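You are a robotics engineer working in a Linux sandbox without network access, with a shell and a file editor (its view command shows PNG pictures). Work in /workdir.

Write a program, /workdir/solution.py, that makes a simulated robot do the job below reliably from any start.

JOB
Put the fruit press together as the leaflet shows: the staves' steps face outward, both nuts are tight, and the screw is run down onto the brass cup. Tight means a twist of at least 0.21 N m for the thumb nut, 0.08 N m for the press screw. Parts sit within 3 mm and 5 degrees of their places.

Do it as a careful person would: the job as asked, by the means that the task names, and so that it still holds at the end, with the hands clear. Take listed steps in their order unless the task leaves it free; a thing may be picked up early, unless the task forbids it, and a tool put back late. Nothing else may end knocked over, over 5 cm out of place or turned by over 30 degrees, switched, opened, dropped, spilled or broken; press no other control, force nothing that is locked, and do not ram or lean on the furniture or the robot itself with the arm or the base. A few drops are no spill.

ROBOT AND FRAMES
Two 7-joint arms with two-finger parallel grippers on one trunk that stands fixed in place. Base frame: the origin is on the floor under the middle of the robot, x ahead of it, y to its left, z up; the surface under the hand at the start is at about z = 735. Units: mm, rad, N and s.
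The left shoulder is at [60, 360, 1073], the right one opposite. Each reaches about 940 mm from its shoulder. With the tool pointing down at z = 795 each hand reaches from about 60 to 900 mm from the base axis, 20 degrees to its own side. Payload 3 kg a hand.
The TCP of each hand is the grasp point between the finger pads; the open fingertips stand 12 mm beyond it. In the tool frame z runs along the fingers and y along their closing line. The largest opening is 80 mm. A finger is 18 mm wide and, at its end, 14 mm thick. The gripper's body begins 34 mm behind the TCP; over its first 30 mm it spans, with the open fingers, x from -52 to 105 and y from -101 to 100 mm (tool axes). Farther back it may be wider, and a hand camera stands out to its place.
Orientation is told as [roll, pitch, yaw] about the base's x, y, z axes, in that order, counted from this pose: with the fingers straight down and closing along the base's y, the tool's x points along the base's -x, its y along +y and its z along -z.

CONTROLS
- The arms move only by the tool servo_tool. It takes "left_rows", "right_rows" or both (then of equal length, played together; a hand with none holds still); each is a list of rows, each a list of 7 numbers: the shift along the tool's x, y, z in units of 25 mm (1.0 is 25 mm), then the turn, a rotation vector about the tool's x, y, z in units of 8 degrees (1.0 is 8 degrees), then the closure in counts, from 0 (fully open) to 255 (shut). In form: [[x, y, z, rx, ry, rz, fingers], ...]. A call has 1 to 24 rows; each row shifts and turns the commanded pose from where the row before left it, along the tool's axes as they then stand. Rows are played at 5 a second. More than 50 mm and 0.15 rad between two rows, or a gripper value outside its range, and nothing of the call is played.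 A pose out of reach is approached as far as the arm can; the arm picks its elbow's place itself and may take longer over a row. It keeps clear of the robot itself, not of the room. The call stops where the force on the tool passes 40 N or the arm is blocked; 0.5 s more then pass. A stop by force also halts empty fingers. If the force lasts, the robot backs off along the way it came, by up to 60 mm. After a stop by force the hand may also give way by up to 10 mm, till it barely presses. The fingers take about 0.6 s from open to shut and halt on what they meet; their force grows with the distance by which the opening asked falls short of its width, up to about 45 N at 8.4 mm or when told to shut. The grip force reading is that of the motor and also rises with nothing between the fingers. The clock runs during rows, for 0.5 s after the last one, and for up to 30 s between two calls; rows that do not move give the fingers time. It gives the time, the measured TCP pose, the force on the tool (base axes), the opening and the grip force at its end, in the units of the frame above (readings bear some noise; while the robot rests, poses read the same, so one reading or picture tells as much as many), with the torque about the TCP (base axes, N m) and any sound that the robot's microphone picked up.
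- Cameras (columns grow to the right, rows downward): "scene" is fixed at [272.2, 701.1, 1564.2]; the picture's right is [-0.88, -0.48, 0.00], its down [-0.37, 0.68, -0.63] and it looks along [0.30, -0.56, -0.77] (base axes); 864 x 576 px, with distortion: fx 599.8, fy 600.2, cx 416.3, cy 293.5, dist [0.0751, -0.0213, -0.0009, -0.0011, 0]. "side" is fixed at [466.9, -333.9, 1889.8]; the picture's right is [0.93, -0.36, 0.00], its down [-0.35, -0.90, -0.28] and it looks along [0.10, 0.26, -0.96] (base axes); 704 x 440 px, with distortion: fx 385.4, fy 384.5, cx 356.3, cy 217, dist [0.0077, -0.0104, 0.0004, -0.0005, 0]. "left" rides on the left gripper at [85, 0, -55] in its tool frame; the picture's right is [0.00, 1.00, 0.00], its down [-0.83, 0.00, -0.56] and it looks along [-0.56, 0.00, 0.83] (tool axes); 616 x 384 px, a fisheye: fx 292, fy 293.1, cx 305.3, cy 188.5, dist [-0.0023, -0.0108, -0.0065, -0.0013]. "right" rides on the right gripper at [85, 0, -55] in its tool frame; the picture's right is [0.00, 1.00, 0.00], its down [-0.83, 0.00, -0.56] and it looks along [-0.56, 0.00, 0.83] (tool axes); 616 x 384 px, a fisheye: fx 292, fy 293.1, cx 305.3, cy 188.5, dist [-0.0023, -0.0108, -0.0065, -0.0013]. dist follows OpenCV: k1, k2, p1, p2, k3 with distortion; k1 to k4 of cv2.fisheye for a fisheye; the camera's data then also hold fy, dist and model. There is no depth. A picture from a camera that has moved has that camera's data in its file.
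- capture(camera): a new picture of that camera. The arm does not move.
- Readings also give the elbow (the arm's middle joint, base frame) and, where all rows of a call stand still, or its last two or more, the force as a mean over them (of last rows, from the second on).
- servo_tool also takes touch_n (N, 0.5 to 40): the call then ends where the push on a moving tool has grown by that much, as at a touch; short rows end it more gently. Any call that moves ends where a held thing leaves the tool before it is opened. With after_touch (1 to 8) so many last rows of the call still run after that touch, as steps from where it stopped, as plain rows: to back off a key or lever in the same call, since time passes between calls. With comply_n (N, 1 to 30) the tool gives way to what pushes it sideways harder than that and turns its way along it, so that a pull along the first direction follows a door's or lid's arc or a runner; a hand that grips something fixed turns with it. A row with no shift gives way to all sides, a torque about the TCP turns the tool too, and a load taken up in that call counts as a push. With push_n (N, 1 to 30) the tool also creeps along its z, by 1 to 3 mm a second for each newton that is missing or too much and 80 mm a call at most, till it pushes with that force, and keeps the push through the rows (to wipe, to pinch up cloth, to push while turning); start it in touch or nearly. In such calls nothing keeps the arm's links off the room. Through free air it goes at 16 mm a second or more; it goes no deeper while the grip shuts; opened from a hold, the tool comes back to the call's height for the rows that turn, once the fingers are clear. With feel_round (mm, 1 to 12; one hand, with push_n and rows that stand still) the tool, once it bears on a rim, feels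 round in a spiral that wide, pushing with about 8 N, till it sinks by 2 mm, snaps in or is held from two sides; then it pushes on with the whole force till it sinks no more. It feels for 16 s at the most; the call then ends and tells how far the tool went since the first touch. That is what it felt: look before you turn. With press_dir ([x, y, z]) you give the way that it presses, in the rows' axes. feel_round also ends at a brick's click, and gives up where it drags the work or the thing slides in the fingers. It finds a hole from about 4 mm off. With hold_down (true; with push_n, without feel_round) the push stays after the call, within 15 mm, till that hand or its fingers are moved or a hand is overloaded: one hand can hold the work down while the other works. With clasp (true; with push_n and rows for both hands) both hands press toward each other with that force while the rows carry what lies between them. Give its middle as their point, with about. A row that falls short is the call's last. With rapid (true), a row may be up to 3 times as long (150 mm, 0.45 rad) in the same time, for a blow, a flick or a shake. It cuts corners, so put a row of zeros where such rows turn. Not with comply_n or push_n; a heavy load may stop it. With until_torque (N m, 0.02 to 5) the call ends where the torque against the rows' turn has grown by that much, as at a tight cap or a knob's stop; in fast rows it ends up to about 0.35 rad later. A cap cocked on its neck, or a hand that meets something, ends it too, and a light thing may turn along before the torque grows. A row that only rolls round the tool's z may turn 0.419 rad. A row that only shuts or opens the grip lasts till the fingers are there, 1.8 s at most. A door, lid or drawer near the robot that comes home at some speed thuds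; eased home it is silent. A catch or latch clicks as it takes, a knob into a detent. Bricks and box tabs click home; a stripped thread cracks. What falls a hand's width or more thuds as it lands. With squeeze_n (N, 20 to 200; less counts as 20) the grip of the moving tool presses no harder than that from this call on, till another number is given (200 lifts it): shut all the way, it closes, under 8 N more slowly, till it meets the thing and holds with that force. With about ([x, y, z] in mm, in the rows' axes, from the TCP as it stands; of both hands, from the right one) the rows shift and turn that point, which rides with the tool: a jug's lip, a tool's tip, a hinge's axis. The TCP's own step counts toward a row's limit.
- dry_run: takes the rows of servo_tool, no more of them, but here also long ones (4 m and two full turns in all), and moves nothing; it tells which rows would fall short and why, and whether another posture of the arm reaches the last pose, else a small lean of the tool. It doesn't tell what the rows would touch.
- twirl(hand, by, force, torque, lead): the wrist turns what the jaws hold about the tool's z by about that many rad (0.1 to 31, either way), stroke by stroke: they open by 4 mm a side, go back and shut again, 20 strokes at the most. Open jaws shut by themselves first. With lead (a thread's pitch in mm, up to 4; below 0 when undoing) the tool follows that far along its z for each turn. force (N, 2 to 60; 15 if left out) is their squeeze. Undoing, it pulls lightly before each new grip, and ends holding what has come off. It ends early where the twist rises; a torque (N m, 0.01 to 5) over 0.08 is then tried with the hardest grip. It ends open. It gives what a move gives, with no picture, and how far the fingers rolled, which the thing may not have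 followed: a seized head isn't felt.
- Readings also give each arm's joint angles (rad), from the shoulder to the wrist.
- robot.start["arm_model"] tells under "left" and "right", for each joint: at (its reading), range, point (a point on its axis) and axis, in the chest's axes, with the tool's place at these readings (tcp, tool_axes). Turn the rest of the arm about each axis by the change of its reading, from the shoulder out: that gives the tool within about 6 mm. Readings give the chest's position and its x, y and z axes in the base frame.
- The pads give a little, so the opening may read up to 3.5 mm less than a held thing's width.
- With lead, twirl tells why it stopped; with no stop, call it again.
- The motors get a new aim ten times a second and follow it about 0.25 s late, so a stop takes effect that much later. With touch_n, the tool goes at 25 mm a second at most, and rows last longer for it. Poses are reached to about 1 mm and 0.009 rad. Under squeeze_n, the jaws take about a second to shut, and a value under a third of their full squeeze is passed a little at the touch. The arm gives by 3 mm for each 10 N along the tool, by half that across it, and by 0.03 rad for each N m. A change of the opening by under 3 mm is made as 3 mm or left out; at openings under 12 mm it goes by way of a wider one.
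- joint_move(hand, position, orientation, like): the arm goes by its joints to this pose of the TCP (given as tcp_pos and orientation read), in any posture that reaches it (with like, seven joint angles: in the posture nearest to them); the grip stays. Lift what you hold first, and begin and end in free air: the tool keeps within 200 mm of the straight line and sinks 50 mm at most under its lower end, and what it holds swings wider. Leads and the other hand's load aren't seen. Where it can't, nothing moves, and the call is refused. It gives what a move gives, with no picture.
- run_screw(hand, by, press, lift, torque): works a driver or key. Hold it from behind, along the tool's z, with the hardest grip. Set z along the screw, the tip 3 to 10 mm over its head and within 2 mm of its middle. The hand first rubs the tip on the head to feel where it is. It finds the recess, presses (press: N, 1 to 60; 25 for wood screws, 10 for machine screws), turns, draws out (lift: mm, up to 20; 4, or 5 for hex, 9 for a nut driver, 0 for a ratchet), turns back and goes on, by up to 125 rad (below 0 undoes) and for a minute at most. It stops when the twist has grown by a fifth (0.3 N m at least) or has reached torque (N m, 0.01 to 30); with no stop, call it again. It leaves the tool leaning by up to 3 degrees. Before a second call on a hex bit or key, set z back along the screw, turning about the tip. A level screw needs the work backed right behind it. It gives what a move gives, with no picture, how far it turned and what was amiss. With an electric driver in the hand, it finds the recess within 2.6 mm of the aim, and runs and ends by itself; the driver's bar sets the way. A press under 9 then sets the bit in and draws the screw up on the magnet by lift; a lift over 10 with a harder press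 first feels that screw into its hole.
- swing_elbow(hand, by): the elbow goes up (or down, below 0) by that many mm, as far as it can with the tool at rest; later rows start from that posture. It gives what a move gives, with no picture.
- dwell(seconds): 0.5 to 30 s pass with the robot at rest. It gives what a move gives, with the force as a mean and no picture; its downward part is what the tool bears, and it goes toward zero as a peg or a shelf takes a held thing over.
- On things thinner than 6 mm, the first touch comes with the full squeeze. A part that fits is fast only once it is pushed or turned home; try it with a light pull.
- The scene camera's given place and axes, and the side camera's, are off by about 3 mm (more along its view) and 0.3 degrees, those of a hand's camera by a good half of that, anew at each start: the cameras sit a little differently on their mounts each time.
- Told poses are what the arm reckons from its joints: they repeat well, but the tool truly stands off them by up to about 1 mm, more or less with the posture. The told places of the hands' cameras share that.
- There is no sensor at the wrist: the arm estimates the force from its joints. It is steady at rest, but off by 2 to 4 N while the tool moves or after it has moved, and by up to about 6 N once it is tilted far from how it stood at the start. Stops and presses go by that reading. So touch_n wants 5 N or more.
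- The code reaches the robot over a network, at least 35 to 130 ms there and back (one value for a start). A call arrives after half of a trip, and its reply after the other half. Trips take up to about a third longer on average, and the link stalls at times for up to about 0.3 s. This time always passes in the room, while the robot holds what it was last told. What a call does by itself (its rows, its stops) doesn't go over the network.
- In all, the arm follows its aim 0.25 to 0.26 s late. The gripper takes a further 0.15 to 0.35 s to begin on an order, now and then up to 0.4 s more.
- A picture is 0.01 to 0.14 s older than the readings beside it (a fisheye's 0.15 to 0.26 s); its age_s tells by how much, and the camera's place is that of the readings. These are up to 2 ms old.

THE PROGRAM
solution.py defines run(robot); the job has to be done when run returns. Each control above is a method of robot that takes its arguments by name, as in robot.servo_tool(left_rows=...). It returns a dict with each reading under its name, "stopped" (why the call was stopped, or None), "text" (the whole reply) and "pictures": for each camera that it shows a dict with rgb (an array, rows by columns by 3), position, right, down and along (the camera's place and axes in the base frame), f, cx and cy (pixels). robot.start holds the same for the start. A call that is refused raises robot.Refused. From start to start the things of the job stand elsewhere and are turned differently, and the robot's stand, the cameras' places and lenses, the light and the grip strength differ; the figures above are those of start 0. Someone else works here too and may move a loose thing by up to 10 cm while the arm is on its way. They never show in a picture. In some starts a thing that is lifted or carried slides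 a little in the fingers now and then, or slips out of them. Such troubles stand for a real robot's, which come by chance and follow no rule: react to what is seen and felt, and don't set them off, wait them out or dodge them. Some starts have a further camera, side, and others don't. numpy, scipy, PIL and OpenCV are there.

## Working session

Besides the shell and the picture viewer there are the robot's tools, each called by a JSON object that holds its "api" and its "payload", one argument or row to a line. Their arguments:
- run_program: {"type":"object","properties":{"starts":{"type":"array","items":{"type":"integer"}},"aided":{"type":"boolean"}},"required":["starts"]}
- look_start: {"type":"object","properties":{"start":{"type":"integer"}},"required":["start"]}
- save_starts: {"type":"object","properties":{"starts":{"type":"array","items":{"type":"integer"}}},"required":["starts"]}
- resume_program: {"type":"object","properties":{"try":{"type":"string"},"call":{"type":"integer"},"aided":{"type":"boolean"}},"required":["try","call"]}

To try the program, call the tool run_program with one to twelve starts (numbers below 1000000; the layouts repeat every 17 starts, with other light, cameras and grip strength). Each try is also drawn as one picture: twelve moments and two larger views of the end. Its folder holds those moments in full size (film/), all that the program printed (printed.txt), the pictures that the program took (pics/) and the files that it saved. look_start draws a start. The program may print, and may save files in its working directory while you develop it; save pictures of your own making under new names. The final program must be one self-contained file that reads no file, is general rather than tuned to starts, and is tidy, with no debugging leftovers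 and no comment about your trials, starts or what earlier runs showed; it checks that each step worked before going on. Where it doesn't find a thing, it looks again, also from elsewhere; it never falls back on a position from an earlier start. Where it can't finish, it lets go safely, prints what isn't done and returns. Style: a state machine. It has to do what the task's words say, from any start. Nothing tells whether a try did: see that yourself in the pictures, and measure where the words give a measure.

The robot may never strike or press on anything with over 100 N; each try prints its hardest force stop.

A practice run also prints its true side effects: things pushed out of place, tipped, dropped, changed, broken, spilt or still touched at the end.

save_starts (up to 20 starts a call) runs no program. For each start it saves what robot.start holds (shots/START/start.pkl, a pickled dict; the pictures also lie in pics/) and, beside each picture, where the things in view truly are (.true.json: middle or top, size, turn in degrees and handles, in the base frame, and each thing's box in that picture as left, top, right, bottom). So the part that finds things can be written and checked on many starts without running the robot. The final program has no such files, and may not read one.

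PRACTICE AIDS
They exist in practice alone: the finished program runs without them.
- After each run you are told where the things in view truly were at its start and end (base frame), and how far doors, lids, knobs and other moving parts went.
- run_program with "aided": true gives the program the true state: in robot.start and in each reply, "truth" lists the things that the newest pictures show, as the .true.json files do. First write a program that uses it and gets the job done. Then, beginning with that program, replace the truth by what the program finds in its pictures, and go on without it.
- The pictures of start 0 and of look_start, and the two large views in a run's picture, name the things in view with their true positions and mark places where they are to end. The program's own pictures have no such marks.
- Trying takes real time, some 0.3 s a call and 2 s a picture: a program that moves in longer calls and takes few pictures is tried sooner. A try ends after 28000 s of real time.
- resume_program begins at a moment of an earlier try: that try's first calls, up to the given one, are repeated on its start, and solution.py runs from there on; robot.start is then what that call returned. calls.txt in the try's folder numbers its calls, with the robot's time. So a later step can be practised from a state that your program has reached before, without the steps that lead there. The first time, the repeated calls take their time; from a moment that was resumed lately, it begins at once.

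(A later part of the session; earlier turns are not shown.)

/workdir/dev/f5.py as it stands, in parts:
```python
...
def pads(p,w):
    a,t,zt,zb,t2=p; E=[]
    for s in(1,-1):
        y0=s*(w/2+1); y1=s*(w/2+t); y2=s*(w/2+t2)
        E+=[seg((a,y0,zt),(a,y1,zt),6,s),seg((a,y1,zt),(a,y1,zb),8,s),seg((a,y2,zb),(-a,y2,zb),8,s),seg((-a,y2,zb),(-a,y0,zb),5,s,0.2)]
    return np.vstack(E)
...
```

View /workdir/out/a.png

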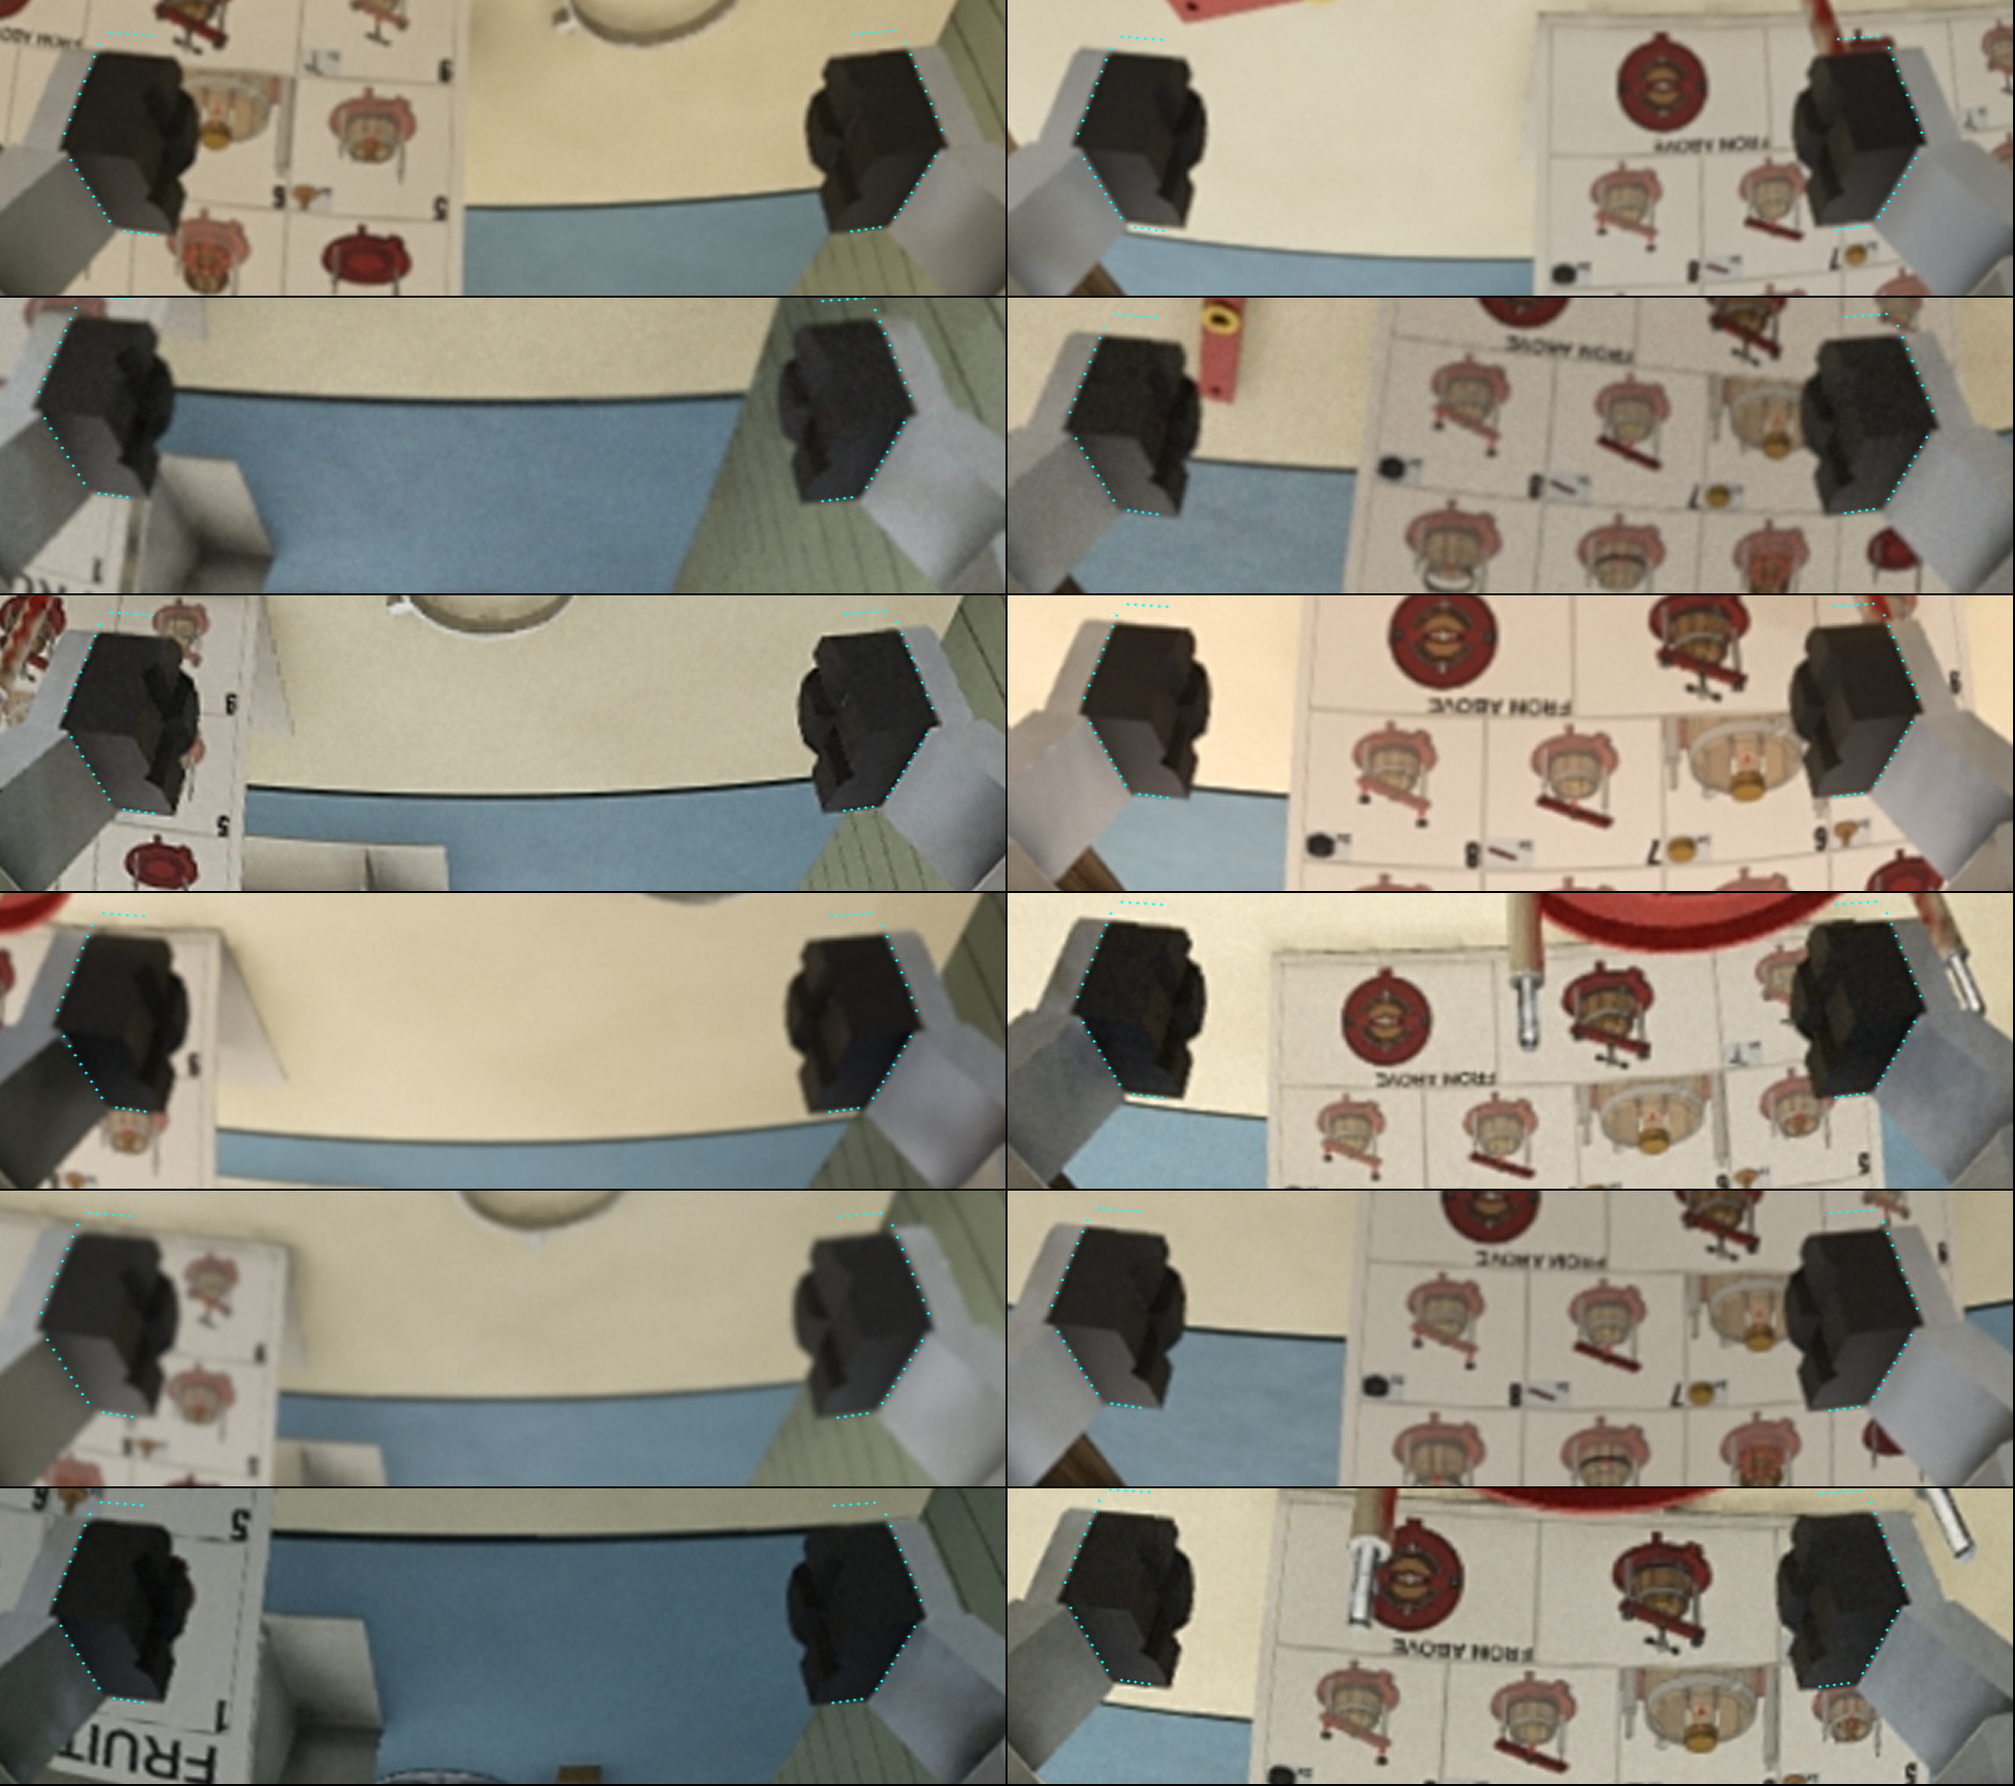

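```bash
cd /workdir/dev; sed -i 's/seg((a,y0,zt),(a,y1,zt),6,s)/seg((a,y0,zt),(a,y1,zt),6,s)/; s/8,s),seg((a,y2,zb),(-a,y2,zb),8,s)/8,s),seg((a,y2,zb),(-a,y2,zb),8,s)/' f5.py; python3 - <<'E'
from fit import *
import re
R0=np.diag([-1.,1,-1])
L=[l for l in open('../runs/003_start0/printed.txt') if ' to [' in l]
import glob
np.set_printoptions(precision=2,suppress=True)
P=[]
for l in L:
    a=re.findall(r'\[([^\]]*)\]',l); P.append((l.split()[0],np.array(a[0].split(),float)+np.array(a[1].split(),float)))
a=np.radians(34.2); M=np.array([[0,1,0],[-np.cos(a),0,-np.sin(a)],[-np.sin(a),0,np.cos(a)]])
for f in sorted(glob.glob('../runs/003_start0/pics/*.png'))[4:]:
    c=C(f); R=c.R.T@M; tcp=c.o-R@[85,0,-55]
    h='left' if 'left' in f else 'right'
    p=min([p for hh,p in P if hh==h],key=lambda p:np.linalg.norm(p-tcp))
    print(f[-13:],R.T@(c.o-p), tcp-p)
E
```

```text
/003_left.png [ 83.76  -0.16 -54.81] [ 1.24 -0.16 -0.19]
/006_left.png [ 84.29  -1.16 -55.04] [1.35 0.03 0.03]
/008_left.png [ 84.43   1.11 -55.25] [1.25 0.06 0.25]
/011_left.png [ 84.95   1.09 -55.24] [ 1.09 -0.05  0.24]
/013_left.png [ 85.57   1.57 -55.54] [1.57 0.75 0.24]
/017_left.png [ 83.92  -0.32 -54.7 ] [ 1.11 -0.33  0.18]
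/020_left.png [ 83.91  -0.33 -54.79] [ 1.09 -0.33 -0.21]
/024_left.png [ 83.57   0.06 -54.64] [ 1.43  0.05 -0.37]
/026_left.png [ 83.98  -1.03 -55.28] [1.41 0.37 0.28]
/029_left.png [ 84.24   0.25 -55.2 ] [ 0.6  -0.53  0.2 ]
/031_left.png [ 83.74  -0.79 -54.83] [ 1.41 -0.43  0.28]
/035_left.png [ 83.97   0.13 -54.99] [ 1.03  0.13 -0.01]
/037_left.png [ 83.8   -0.02 -55.26] [1.05 0.58 0.26]
042_right.png [ 84.59  -0.58 -54.71] [ 0.41 -0.58 -0.29]
045_right.png [ 85.19  -0.41 -54.42] [ 0.15 -0.42 -0.58]
047_right.png [ 85.51  -0.45 -54.99] [ 0.45 -0.51 -0.02]
050_right.png [ 84.33   0.12 -54.35] [ 0.55 -0.39 -0.65]
054_right.png [ 85.17  -0.51 -54.81] [ 0.52 -0.17 -0.18]
056_right.png [ 85.47  -0.78 -54.79] [ 0.78 -0.47 -0.21]
059_right.png [ 85.07  -0.51 -54.55] [ 0.51 -0.07 -0.45]
063_right.png [ 84.45  -0.35 -54.28] [ 0.55 -0.35 -0.71]
065_right.png [ 85.53  -0.7  -54.09] [-0.1  -0.7  -1.05]
070_right.png [ 84.74  -0.41 -54.31] [ 0.27 -0.42 -0.68]
072_right.png [ 84.95  -1.3  -53.91] [ 0.5  -1.31 -0.97]
076_right.png [ 85.67  -0.2  -54.63] [ 0.2  -0.51 -0.58]
081_right.png [ 84.43  -0.57 -54.7 ] [ 0.72 -0.36 -0.3 ]
084_right.png [ 85.68  -0.24 -54.75] [ 0.24 -0.68 -0.26]
089_right.png [ 84.73  -0.32 -54.35] [ 0.27 -0.33 -0.65]
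091_right.png [ 85.52  -0.59 -54.38] [-0.21 -0.59 -0.78]
```

```bash
cd /workdir/dev; python3 - <<'E'
from fit import *
import pickle
np.set_printoptions(precision=2,suppress=True)
R0=np.diag([-1.,1,-1])
a=np.radians(34.2); M=np.array([[0,1,0],[-np.cos(a),0,-np.sin(a)],[-np.sin(a),0,np.cos(a)]])
for f,p in (('061_left',(487.3,129.2,899.5)),('064_left',(486.8,129.2,835.7)),('068_left',(486.4,129.2,835.9)),('071_left',(487.5,129.6,876.1)),('075_left',(487.5,129.3,999.5)),('081_left',(559.8,19.6,1129.3)),('039_right',(560,-170.4,1119.8)),('042_right',(560,-170.4,1119.8)),('050_right',(560,-170.5,1119.8)),('079_right',(560,-170.6,1119.8)),('085_right',(560,-170.4,1119.8))):
    c=C('../runs/004_start0/pics/'+f+'.png'); R=c.R.T@M; tcp=c.o-R@[85,0,-55]
    print(f,tcp-p,np.degrees(Rot.from_matrix(R@R0).as_euler('xyz')))
for s in range(17):
    st=pickle.load(open(f'../shots/{s}/start.pkl','rb')); o=[]
    for h in('left','right'):
        c=Cam(st['pictures'][h]); R=c.R.T@M; tcp=c.o-R@[85,0,-55]
        o+=[tcp-st[h+'_tcp_pos'], np.array(st['arm_model'][h]['tcp'])+st['chest position']-st[h+'_tcp_pos'],1000*(Rot.from_matrix(R@R0).as_euler('xyz')-st[h+'_orientation'])]
    print(s,*o)
E
```

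```text
061_left [1.2  0.23 0.23] [ -0.01   0.25 -92.63]
064_left [1.14 0.18 0.67] [  0.13  -0.11 -92.69]
068_left [1.44 0.39 0.68] [ -0.11  -0.12 -92.73]
071_left [ 1.25 -0.03  0.08] [  0.14  -0.12 -92.68]
075_left [1.25 0.14 0.26] [ -0.22  -0.17 -92.72]
081_left [1.27 0.   0.46] [-0.02  0.03 -0.32]
039_right [ 0.49  0.08 -0.38] [ -0.18 -49.97  89.87]
042_right [ 0.49  0.08 -0.38] [ -0.18 -49.97  89.87]
050_right [ 0.49  0.08 -0.38] [ -0.18 -49.97  89.87]
079_right [ 0.5   0.08 -0.38] [ -0.18 -49.97  89.86]
085_right [ 0.49  0.08 -0.38] [ -0.18 -49.97  89.87]
0 [ 1.11 -0.08  0.51] [ 0.  -0.2  0.1] [-0.49 -0.14 -1.44] [ 0.34 -0.48 -0.64] [-0.1 -0.3 -0.1] [-0.92  1.28 -0.5 ]
1 [-0.49 -1.06  0.22] [0.1 0.1 0.1] [ 1.27 -0.22 -1.48] [-0.28 -0.32 -0.28] [-0.1  0.2 -0.1] [ 1.37 -0.28 -0.29]
2 [-1.02 -1.26  0.27] [-0.2 -0.5  0. ] [ 0.01  0.33 -0.41] [-0.43 -0.22 -0.3 ] [-0.2 -0.6  0. ] [ 0.01 -1.22  0.58]
3 [0.46 1.   0.69] [ 0.  -0.1  0.1] [-1.46 -1.   -0.27] [ 0.24 -0.02 -0.23] [ 0.  -0.2 -0.1] [-0.81 -0.78 -0.86]
4 [-0.43  0.96  0.25] [ 0.2 -0.2 -0.1] [0.9  0.61 1.32] [-0.07  0.34 -0.21] [-0.1 -0.1  0. ] [ 0.71 -0.7   1.14]
5 [-0.77 -0.16  0.15] [ 0.3 -0.2 -0.1] [ 0.07 -0.64  0.2 ] [-0.14  0.63 -0.31] [ 0.1  0.3 -0.2] [-0.23 -1.    0.53]
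6 [ 0.14 -1.28  0.17] [-0.2 -0.3  0. ] [ 0.02 -0.78 -0.92] [ 0.14 -0.66 -0.33] [-0.1 -0.4  0. ] [-0.39 -0.78 -2.5 ]
7 [0.88 0.39 0.52] [ 0.2 -0.1  0. ] [-0.51 -1.44  0.22] [ 0.61 -0.26 -0.22] [ 0.2 -0.3  0.1] [-0.73 -2.08  0.97]
8 [0.55 0.68 0.17] [0.  0.1 0.2] [-0.1  -0.86 -0.2 ] [ 0.32 -0.32 -0.17] [ 0.  -0.1  0.2] [ 0.44 -0.36 -0.56]
9 [0.01 0.95 0.12] [ 0.3 -0.4  0. ] [ 0.17 -0.22 -0.72] [ 0.24  0.33 -0.54] [ 0.1 -0.3  0. ] [ 0.27 -0.72 -1.82]
10 [-1.16 -0.44  0.15] [0.3 0.  0.2] [-2.42 -0.64  0.27] [-0.59  0.08 -0.38] [ 0.1 -0.2  0.2] [-1.87 -0.22  0.96]
11 [-0.39 -1.17  0.51] [-0.  -0.2  0.3] [ 0.61 -0.14 -1.24] [-0.48 -0.19 -0.56] [-0.1 -0.1  0.1] [ 0.14 -0.42 -1.97]
12 [-0.5  -0.85  0.56] [ 0.  -0.3  0.4] [ 0.02 -1.89  1.71] [-0.15  0.02 -0.28] [-0.2 -0.1  0.2] [ 0.72 -1.06  1.63]
13 [-0.57 -0.59  0.24] [ 0.1 -0.4  0. ] [-0.97 -0.5  -0.4 ] [-0.09 -0.38 -0.19] [-0.1 -0.5  0.1] [-0.63 -2.14 -0.47]
14 [-1.13  0.39  0.4 ] [0. 0. 0.] [ 1.12 -1.22 -1.71] [-0.33  0.32 -0.18] [ 0.   0.  -0.2] [ 2.41 -1.36 -0.14]
15 [1.09 0.02 0.29] [-0.1 -0.1  0. ] [-1.45  2.14 -0.82] [ 0.42 -0.36 -0.62] [-0.1 -0.2 -0.1] [-1.09  1.44 -0.86]
16 [ 0.79 -0.01  0.25] [ 0.  -0.1  0. ] [-0.54 -1.72  0.62] [ 0.25 -0.05 -0.07] [-0.1 -0.1 -0.1] [ 0.81 -0.75  1.69]
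```

```bash
cd /workdir && ls && ls dev runs && cat dev/cam.py dev/view.py dev/mot.py dev/fit.py
```

```text
dev
out
pics
runs
shots
solution.py
start0
dev:
cam.py
f1.py
f2.py
f3.py
f4.py
f5.py
fit.py
leaf.py
list.py
mont.py
mot.py
view.py

runs:
002_start0
003_start0
004_start0
import numpy as np, cv2, json, pickle
def loadpic(path):
    d=json.load(open(path.replace('.png','.json')))
    d={k:(np.array(v) if isinstance(v,list) else v) for k,v in d.items()}
    d['rgb']=cv2.imread(path)[:,:,::-1].copy()
    return d
class Cam:
    def __init__(s,p):
        s.p=p; s.rgb=p['rgb']; s.o=np.array(p['position'],float)
        R=np.array([p['right'],p['down'],p['along']],float); u,_,v=np.linalg.svd(R); s.R=u@v
        s.f=np.array([p['f'],p.get('fy',p['f'])]); s.c=np.array([p['cx'],p['cy']]); s.k=np.array(p['dist']); s.fish=p['model']=='fisheye'
    def proj(s,P):
        q=(np.asarray(P,float)-s.o)@s.R.T
        if s.fish:
            r=np.hypot(q[...,0],q[...,1])+1e-12; t=np.arctan2(r,q[...,2]); t2=t*t; k=s.k
            d=t*(1+t2*(k[0]+t2*(k[1]+t2*(k[2]+t2*k[3]))))
            return q[...,:2]*(d/r)[...,None]*s.f+s.c
        x=q[...,0]/q[...,2]; y=q[...,1]/q[...,2]; r2=x*x+y*y; k=s.k
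        g=1+r2*(k[0]+r2*(k[1]+r2*k[4]))
        return np.stack([x*g+2*k[2]*x*y+k[3]*(r2+2*x*x), y*g+k[2]*(r2+2*y*y)+2*k[3]*x*y],-1)*s.f+s.c
    def ray(s,uv):
        uv=np.asarray(uv,float); m=(uv-s.c)/s.f
        if s.fish:
            d=np.hypot(m[...,0],m[...,1])+1e-12; t=d.copy(); k=s.k
            for _ in range(10):
                t2=t*t; t=d/(1+t2*(k[0]+t2*(k[1]+t2*(k[2]+t2*k[3]))))
            q=np.concatenate([m*(np.sin(t)/d)[...,None],np.cos(t)[...,None]],-1)
        else:
            u=cv2.undistortPoints(m.reshape(-1,1,2),np.eye(3),s.k).reshape(m.shape)
            q=np.concatenate([u,np.ones(m.shape[:-1]+(1,))],-1); q/=np.linalg.norm(q,axis=-1,keepdims=True)
        return q@s.R
    def onz(s,uv,z):
        d=s.ray(uv); return s.o+d*((z-s.o[2])/d[...,2])[...,None]
def tri(obs):
    A=np.zeros((3,3)); b=np.zeros(3)
    for c,uv in obs:
        d=c.ray(uv); M=np.eye(3)-np.outer(d,d); A+=M; b+=M@c.o
    P=np.linalg.solve(A,b)
    return P,[np.round(c.proj(P)-uv,1) for c,uv in obs]
def C(path): return Cam(loadpic(path))
from cam import *
def crop(c,x0,y0,x1,y1,s=6,pts=None,gain=1.0,grid=True):
    im=c.rgb[:,:,::-1]
    M=np.array([[s,0,-x0*s],[0,s,-y0*s]],float)
    o=cv2.warpAffine(im,M,((x1-x0)*s,(y1-y0)*s),flags=cv2.INTER_CUBIC)
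    if gain!=1: o=np.clip(255*(o/255.)**(1/gain),0,255).astype(np.uint8)
    if grid:
        for x in range((x0+9)//10*10,x1,10): cv2.line(o,((x-x0)*s,0),((x-x0)*s,6),(0,255,0)); x%20==0 and cv2.putText(o,str(x),((x-x0)*s-12,18),0,.4,(0,255,0))
        for y in range((y0+9)//10*10,y1,10): cv2.line(o,(0,(y-y0)*s),(6,(y-y0)*s),(0,255,0)); y%20==0 and cv2.putText(o,str(y),(8,(y-y0)*s+4),0,.4,(0,255,0))
    if pts is not None:
        for u in np.asarray(pts).reshape(-1,2):
            cv2.circle(o,(int(round((u[0]-x0)*s*16)),int(round((u[1]-y0)*s*16))),14,(255,255,0),-1,cv2.LINE_AA,4)
    return o
def plane(c,o,u,v,w,h,s=6,gain=1.0,step=10):
    """rectify picture on the plane o+a*u+b*v, a in w range, b in h range (b up)"""
    A,B=np.meshgrid(np.arange(w[0],w[1],1/s),np.arange(h[1],h[0],-1/s))
    P=np.array(o,float)+A[...,None]*np.array(u,float)+B[...,None]*np.array(v,float)
    uv=c.proj(P).astype(np.float32)
    im=cv2.remap(c.rgb[:,:,::-1].copy(),uv[...,0],uv[...,1],cv2.INTER_CUBIC)
    if gain!=1: im=np.clip(255*(im/255.)**(1/gain),0,255).astype(np.uint8)
    for a in range(-(-int(w[0])//step)*step,int(w[1]),step):
        cv2.putText(im,str(a),(int((a-w[0])*s)-8,12),0,.35,(0,255,0))
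        for b in range(-(-int(h[0])//step)*step,int(h[1]),step):
            cv2.circle(im,(int((a-w[0])*s),int((h[1]-b)*s)),1,(0,255,0),-1)
    for b in range(-(-int(h[0])//step)*step,int(h[1]),step): cv2.putText(im,str(b),(0,int((h[1]-b)*s)+4),0,.35,(0,255,0))
    return im
def tile(ims,out,cols=99):
    h=max(i.shape[0] for i in ims); w=max(i.shape[1] for i in ims)
    if cols>=len(ims): cv2.imwrite(out,np.hstack([np.pad(i,((0,h-i.shape[0]),(0,4),(0,0))) for i in ims])); return
    ims=[np.pad(i,((0,h+2-i.shape[0]),(0,w+2-i.shape[1]),(0,0))) for i in ims]
    while len(ims)%cols: ims.append(np.zeros_like(ims[0]))
    cv2.imwrite(out,np.vstack([np.hstack(ims[i:i+cols]) for i in range(0,len(ims),cols)]))
import numpy as np, math
from scipy.spatial.transform import Rotation as Rot
np.set_printoptions(precision=2,suppress=True,linewidth=200)
R0=np.diag([-1.,1,-1])
def ori(yaw=0,pitch=0,roll=0):
    return Rot.from_euler('xyz',[roll,pitch,yaw],degrees=True).as_matrix()@R0
class Bot:
    def __init__(s,robot):
        s.r=robot; s.last=dict(robot.start); s.g={'left':0,'right':0}; s.cmd={h:s.pose(h) for h in s.g}
    def upd(s,rep):
        s.last.update(rep); return rep
    def pose(s,h):
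        return np.array(s.last[h+'_tcp_pos'],float), Rot.from_euler('xyz',s.last[h+'_orientation']).as_matrix()@R0
    def rows(s,h,p1,R1,step=45,astep=0.14):
        p,R=s.cmd[h]; rv=Rot.from_matrix(R.T@R1).as_rotvec()
        n=max(1,math.ceil(np.linalg.norm(p1-p)/step),math.ceil(np.linalg.norm(rv)/astep))
        out=[]
        for i in range(n):
            Ri=R@Rot.from_rotvec(rv*i/n).as_matrix()
            out.append([*(Ri.T@(p1-p)/n/25),*(np.degrees(rv)/n/8),s.g[h]])
        return [[float(v) for v in r] for r in out]
    def show(s,h,tag,p1=None,R1=None):
        p,R=s.pose(h); rep=s.last
        if p1 is None: p1,R1=s.cmd[h]
        print(h,tag,'t',rep['time'],'to',np.round(p1,1),'err',np.round(p-p1,1),np.round(np.degrees(Rot.from_matrix(R@R1.T).as_rotvec()),2),'F',rep[h+'_wrist_force'],'T',rep[h+'_ft_torque'],'w',rep[h+'_gripper_width'],rep[h+'_grip_force'])
        extra=[l for l in rep['text'].split('\n') if not l.startswith(('left','right','time','chest'))]
        if extra: print('     ',extra)
    def move(s,h,p1,R1=None,step=45,**kw):
        p1=np.array(p1,float)
        if R1 is None: R1=s.cmd[h][1]
        rows=s.rows(h,p1,R1,step)
        s.cmd[h]=(p1,R1)
        for i in range(0,len(rows),24):
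            rep=s.upd(s.r.servo_tool(**{h+'_rows':rows[i:i+24]},**kw))
            if rep['stopped']: s.cmd[h]=s.pose(h); break
        s.show(h,'move',p1,R1)
        return rep
    def grip(s,h,g,**kw):
        s.g[h]=g
        rep=s.upd(s.r.servo_tool(**{h+'_rows':[[0,0,0,0,0,0,g]]},**kw)); s.show(h,'grip %d'%g); return rep
    def dwell(s,h,t=0.5):
        s.upd(s.r.dwell(seconds=t)); s.show(h,'dwell')
    def cap(s,c):
        if c in s.g: s.dwell(c)
        return s.r.capture(camera=c)['pictures'][c]
    def camto(s,h,cp,R,**kw):
        return s.move(h,np.array(cp,float)-R@np.array([85,0,-55.]),R,**kw)
from view import *
from scipy.spatial.transform import Rotation as Rot
from scipy.ndimage import map_coordinates
import copy
def corrected(c,m):
    d=copy.copy(c); d.o=c.o+c.R.T@m[:3]; d.R=Rot.from_rotvec(np.array(m[3:6])/1000).as_matrix()@c.R; return d
def seg(a,b,n,pol=0,trim=0.12):
    a=np.array(a,float);b=np.array(b,float); t=np.linspace(trim,1-trim,n)[:,None]
    T=(b-a)/np.linalg.norm(b-a)
    return np.hstack([a+t*(b-a),np.tile(T,(n,1)),np.full((n,1),pol)])
def circ(r,z,n=48,pol=0,a0=0,a1=360,c=(0,0)):
    a=np.radians(np.linspace(a0,a1,n,endpoint=False))
    return np.stack([c[0]+r*np.cos(a),c[1]+r*np.sin(a),0*a+z,-np.sin(a),np.cos(a),0*a,0*a+pol],1)
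def place(E,x,y,z,yaw):
    R=Rot.from_euler('z',yaw,degrees=True).as_matrix(); F=E.copy()
    F[:,:3]=E[:,:3]@R.T+[x,y,z]; F[:,3:6]=E[:,3:6]@R.T; return F
def handmask(c,uv):
    if not c.fish: return np.ones(len(uv),bool)
    u=np.abs(uv[:,0]-c.c[0]); v=uv[:,1]
    bad=((v>258)&(u>92)&(u<165+(v-258)*0.9))|(v>380-u*u/1500)
    return ~bad&(np.hypot(uv[:,0]-c.c[0],v-c.c[1])<295)&(v>3)
def search(c,img,E,r,thr=4):
    uv=c.proj(E[:,:3]); t=c.proj(E[:,:3]+0.2*E[:,3:6])-uv; t/=np.linalg.norm(t,axis=1,keepdims=True)+1e-12
    n=np.stack([t[:,1],-t[:,0]],1)
    s=np.arange(-r-1,r+1.01,0.25)
    prof=0
    for w in (-0.7,0,0.7):
        q=uv[:,None]+n[:,None]*s[None,:,None]+t[:,None]*w
        prof=prof+np.stack([map_coordinates(img[...,k],[q[...,1],q[...,0]],order=1,mode='nearest') for k in range(img.shape[2])],-1)/3
    g=(prof[:,4:]-prof[:,:-4]); s=s[2:-2]
    pol=E[:,6]
    m=np.where(pol[:,None]!=0,g[...,0]*pol[:,None],np.linalg.norm(g,axis=-1))
    i=np.argmax((m*np.exp(-0.5*(s/(r*1.2))**2))[:,2:-2],1)+2; k=np.arange(len(i))
    for _ in range(3): i=np.clip(i+(m[k,i+1]>m[k,i])*1-(m[k,i-1]>m[k,i])*1,2,len(s)-3)
    a,b,cc=m[k,i-2],m[k,i],m[k,i+2]
    off=s[i]+np.clip(0.5*(a-cc)/np.minimum(a-2*b+cc,-1e-6),-1,1)*0.5
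    ok=(b>thr)&(np.abs(off)<r)&handmask(c,uv)
    return uv+n*off[:,None],n,ok,b
def fit(model,p0,sig,cams,imgs,m0=np.zeros(6),msig=None,radii=(6,4,3,2,2,1.5),verbose=True,vsig=None):
    """model(p,cam)->edges"""
    p0=np.array(p0,float); n=len(p0); nv=len(cams)
    x0=np.r_[p0,m0,np.zeros(6*nv)]; sg=np.r_[sig,msig if msig is not None else np.zeros(6),np.tile(vsig,nv) if vsig is not None else np.zeros(6*nv)]
    free=np.nonzero(sg>0)[0]; x=x0.copy()
    cc=lambda x,i:corrected(cams[i],x[n:n+6]+x[n+6+6*i:n+12+6*i])
    for r in radii:
        obs=[search(cc(x,i),imgs[i],model(x[:n],cams[i]),r) for i in range(nv)]
        def res(x): return np.concatenate([np.sum((cc(x,i).proj(model(x[:n],cams[i])[:,:3])-o[0])*o[1],1)[o[2]] for i,o in enumerate(obs)])
        for it in range(2):
            e=res(x); J=np.zeros((len(e),len(free)))
            for j,k in enumerate(free):
                y=x.copy(); y[k]+=0.01; J[:,j]=(res(y)-e)/0.01
            d=np.zeros(len(free))
            for _ in range(4):
                w=1/(1+((e+J@d)/(r*0.25))**2)/0.6**2
                H=J.T@(J*w[:,None])+np.diag(1/sg[free]**2)
                d=-np.linalg.solve(H,J.T@(w*e)+(x-x0)[free]/sg[free]**2)
            x[free]+=d
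    e=res(x); sd=np.zeros(len(x)); sd[free]=np.sqrt(np.diag(np.linalg.inv(H)))
    if verbose:
        np.set_printoptions(precision=2,suppress=True,linewidth=200)
        print('p',x[:n],'\n sd',sd[:n],'\n m',x[n:n+6],sd[n:n+6],'n',len(e),'med',np.median(np.abs(e)))
        if vsig is not None: print(x[n+6:].reshape(-1,6))
    return x[:n],x[n:n+6]
def chan(c,w=None):
    im=c.rgb.astype(np.float32)
    if w is not None: im=(im@np.array(w,np.float32))[...,None]
    return cv2.GaussianBlur(im,(0,0),0.6).reshape(im.shape)
```

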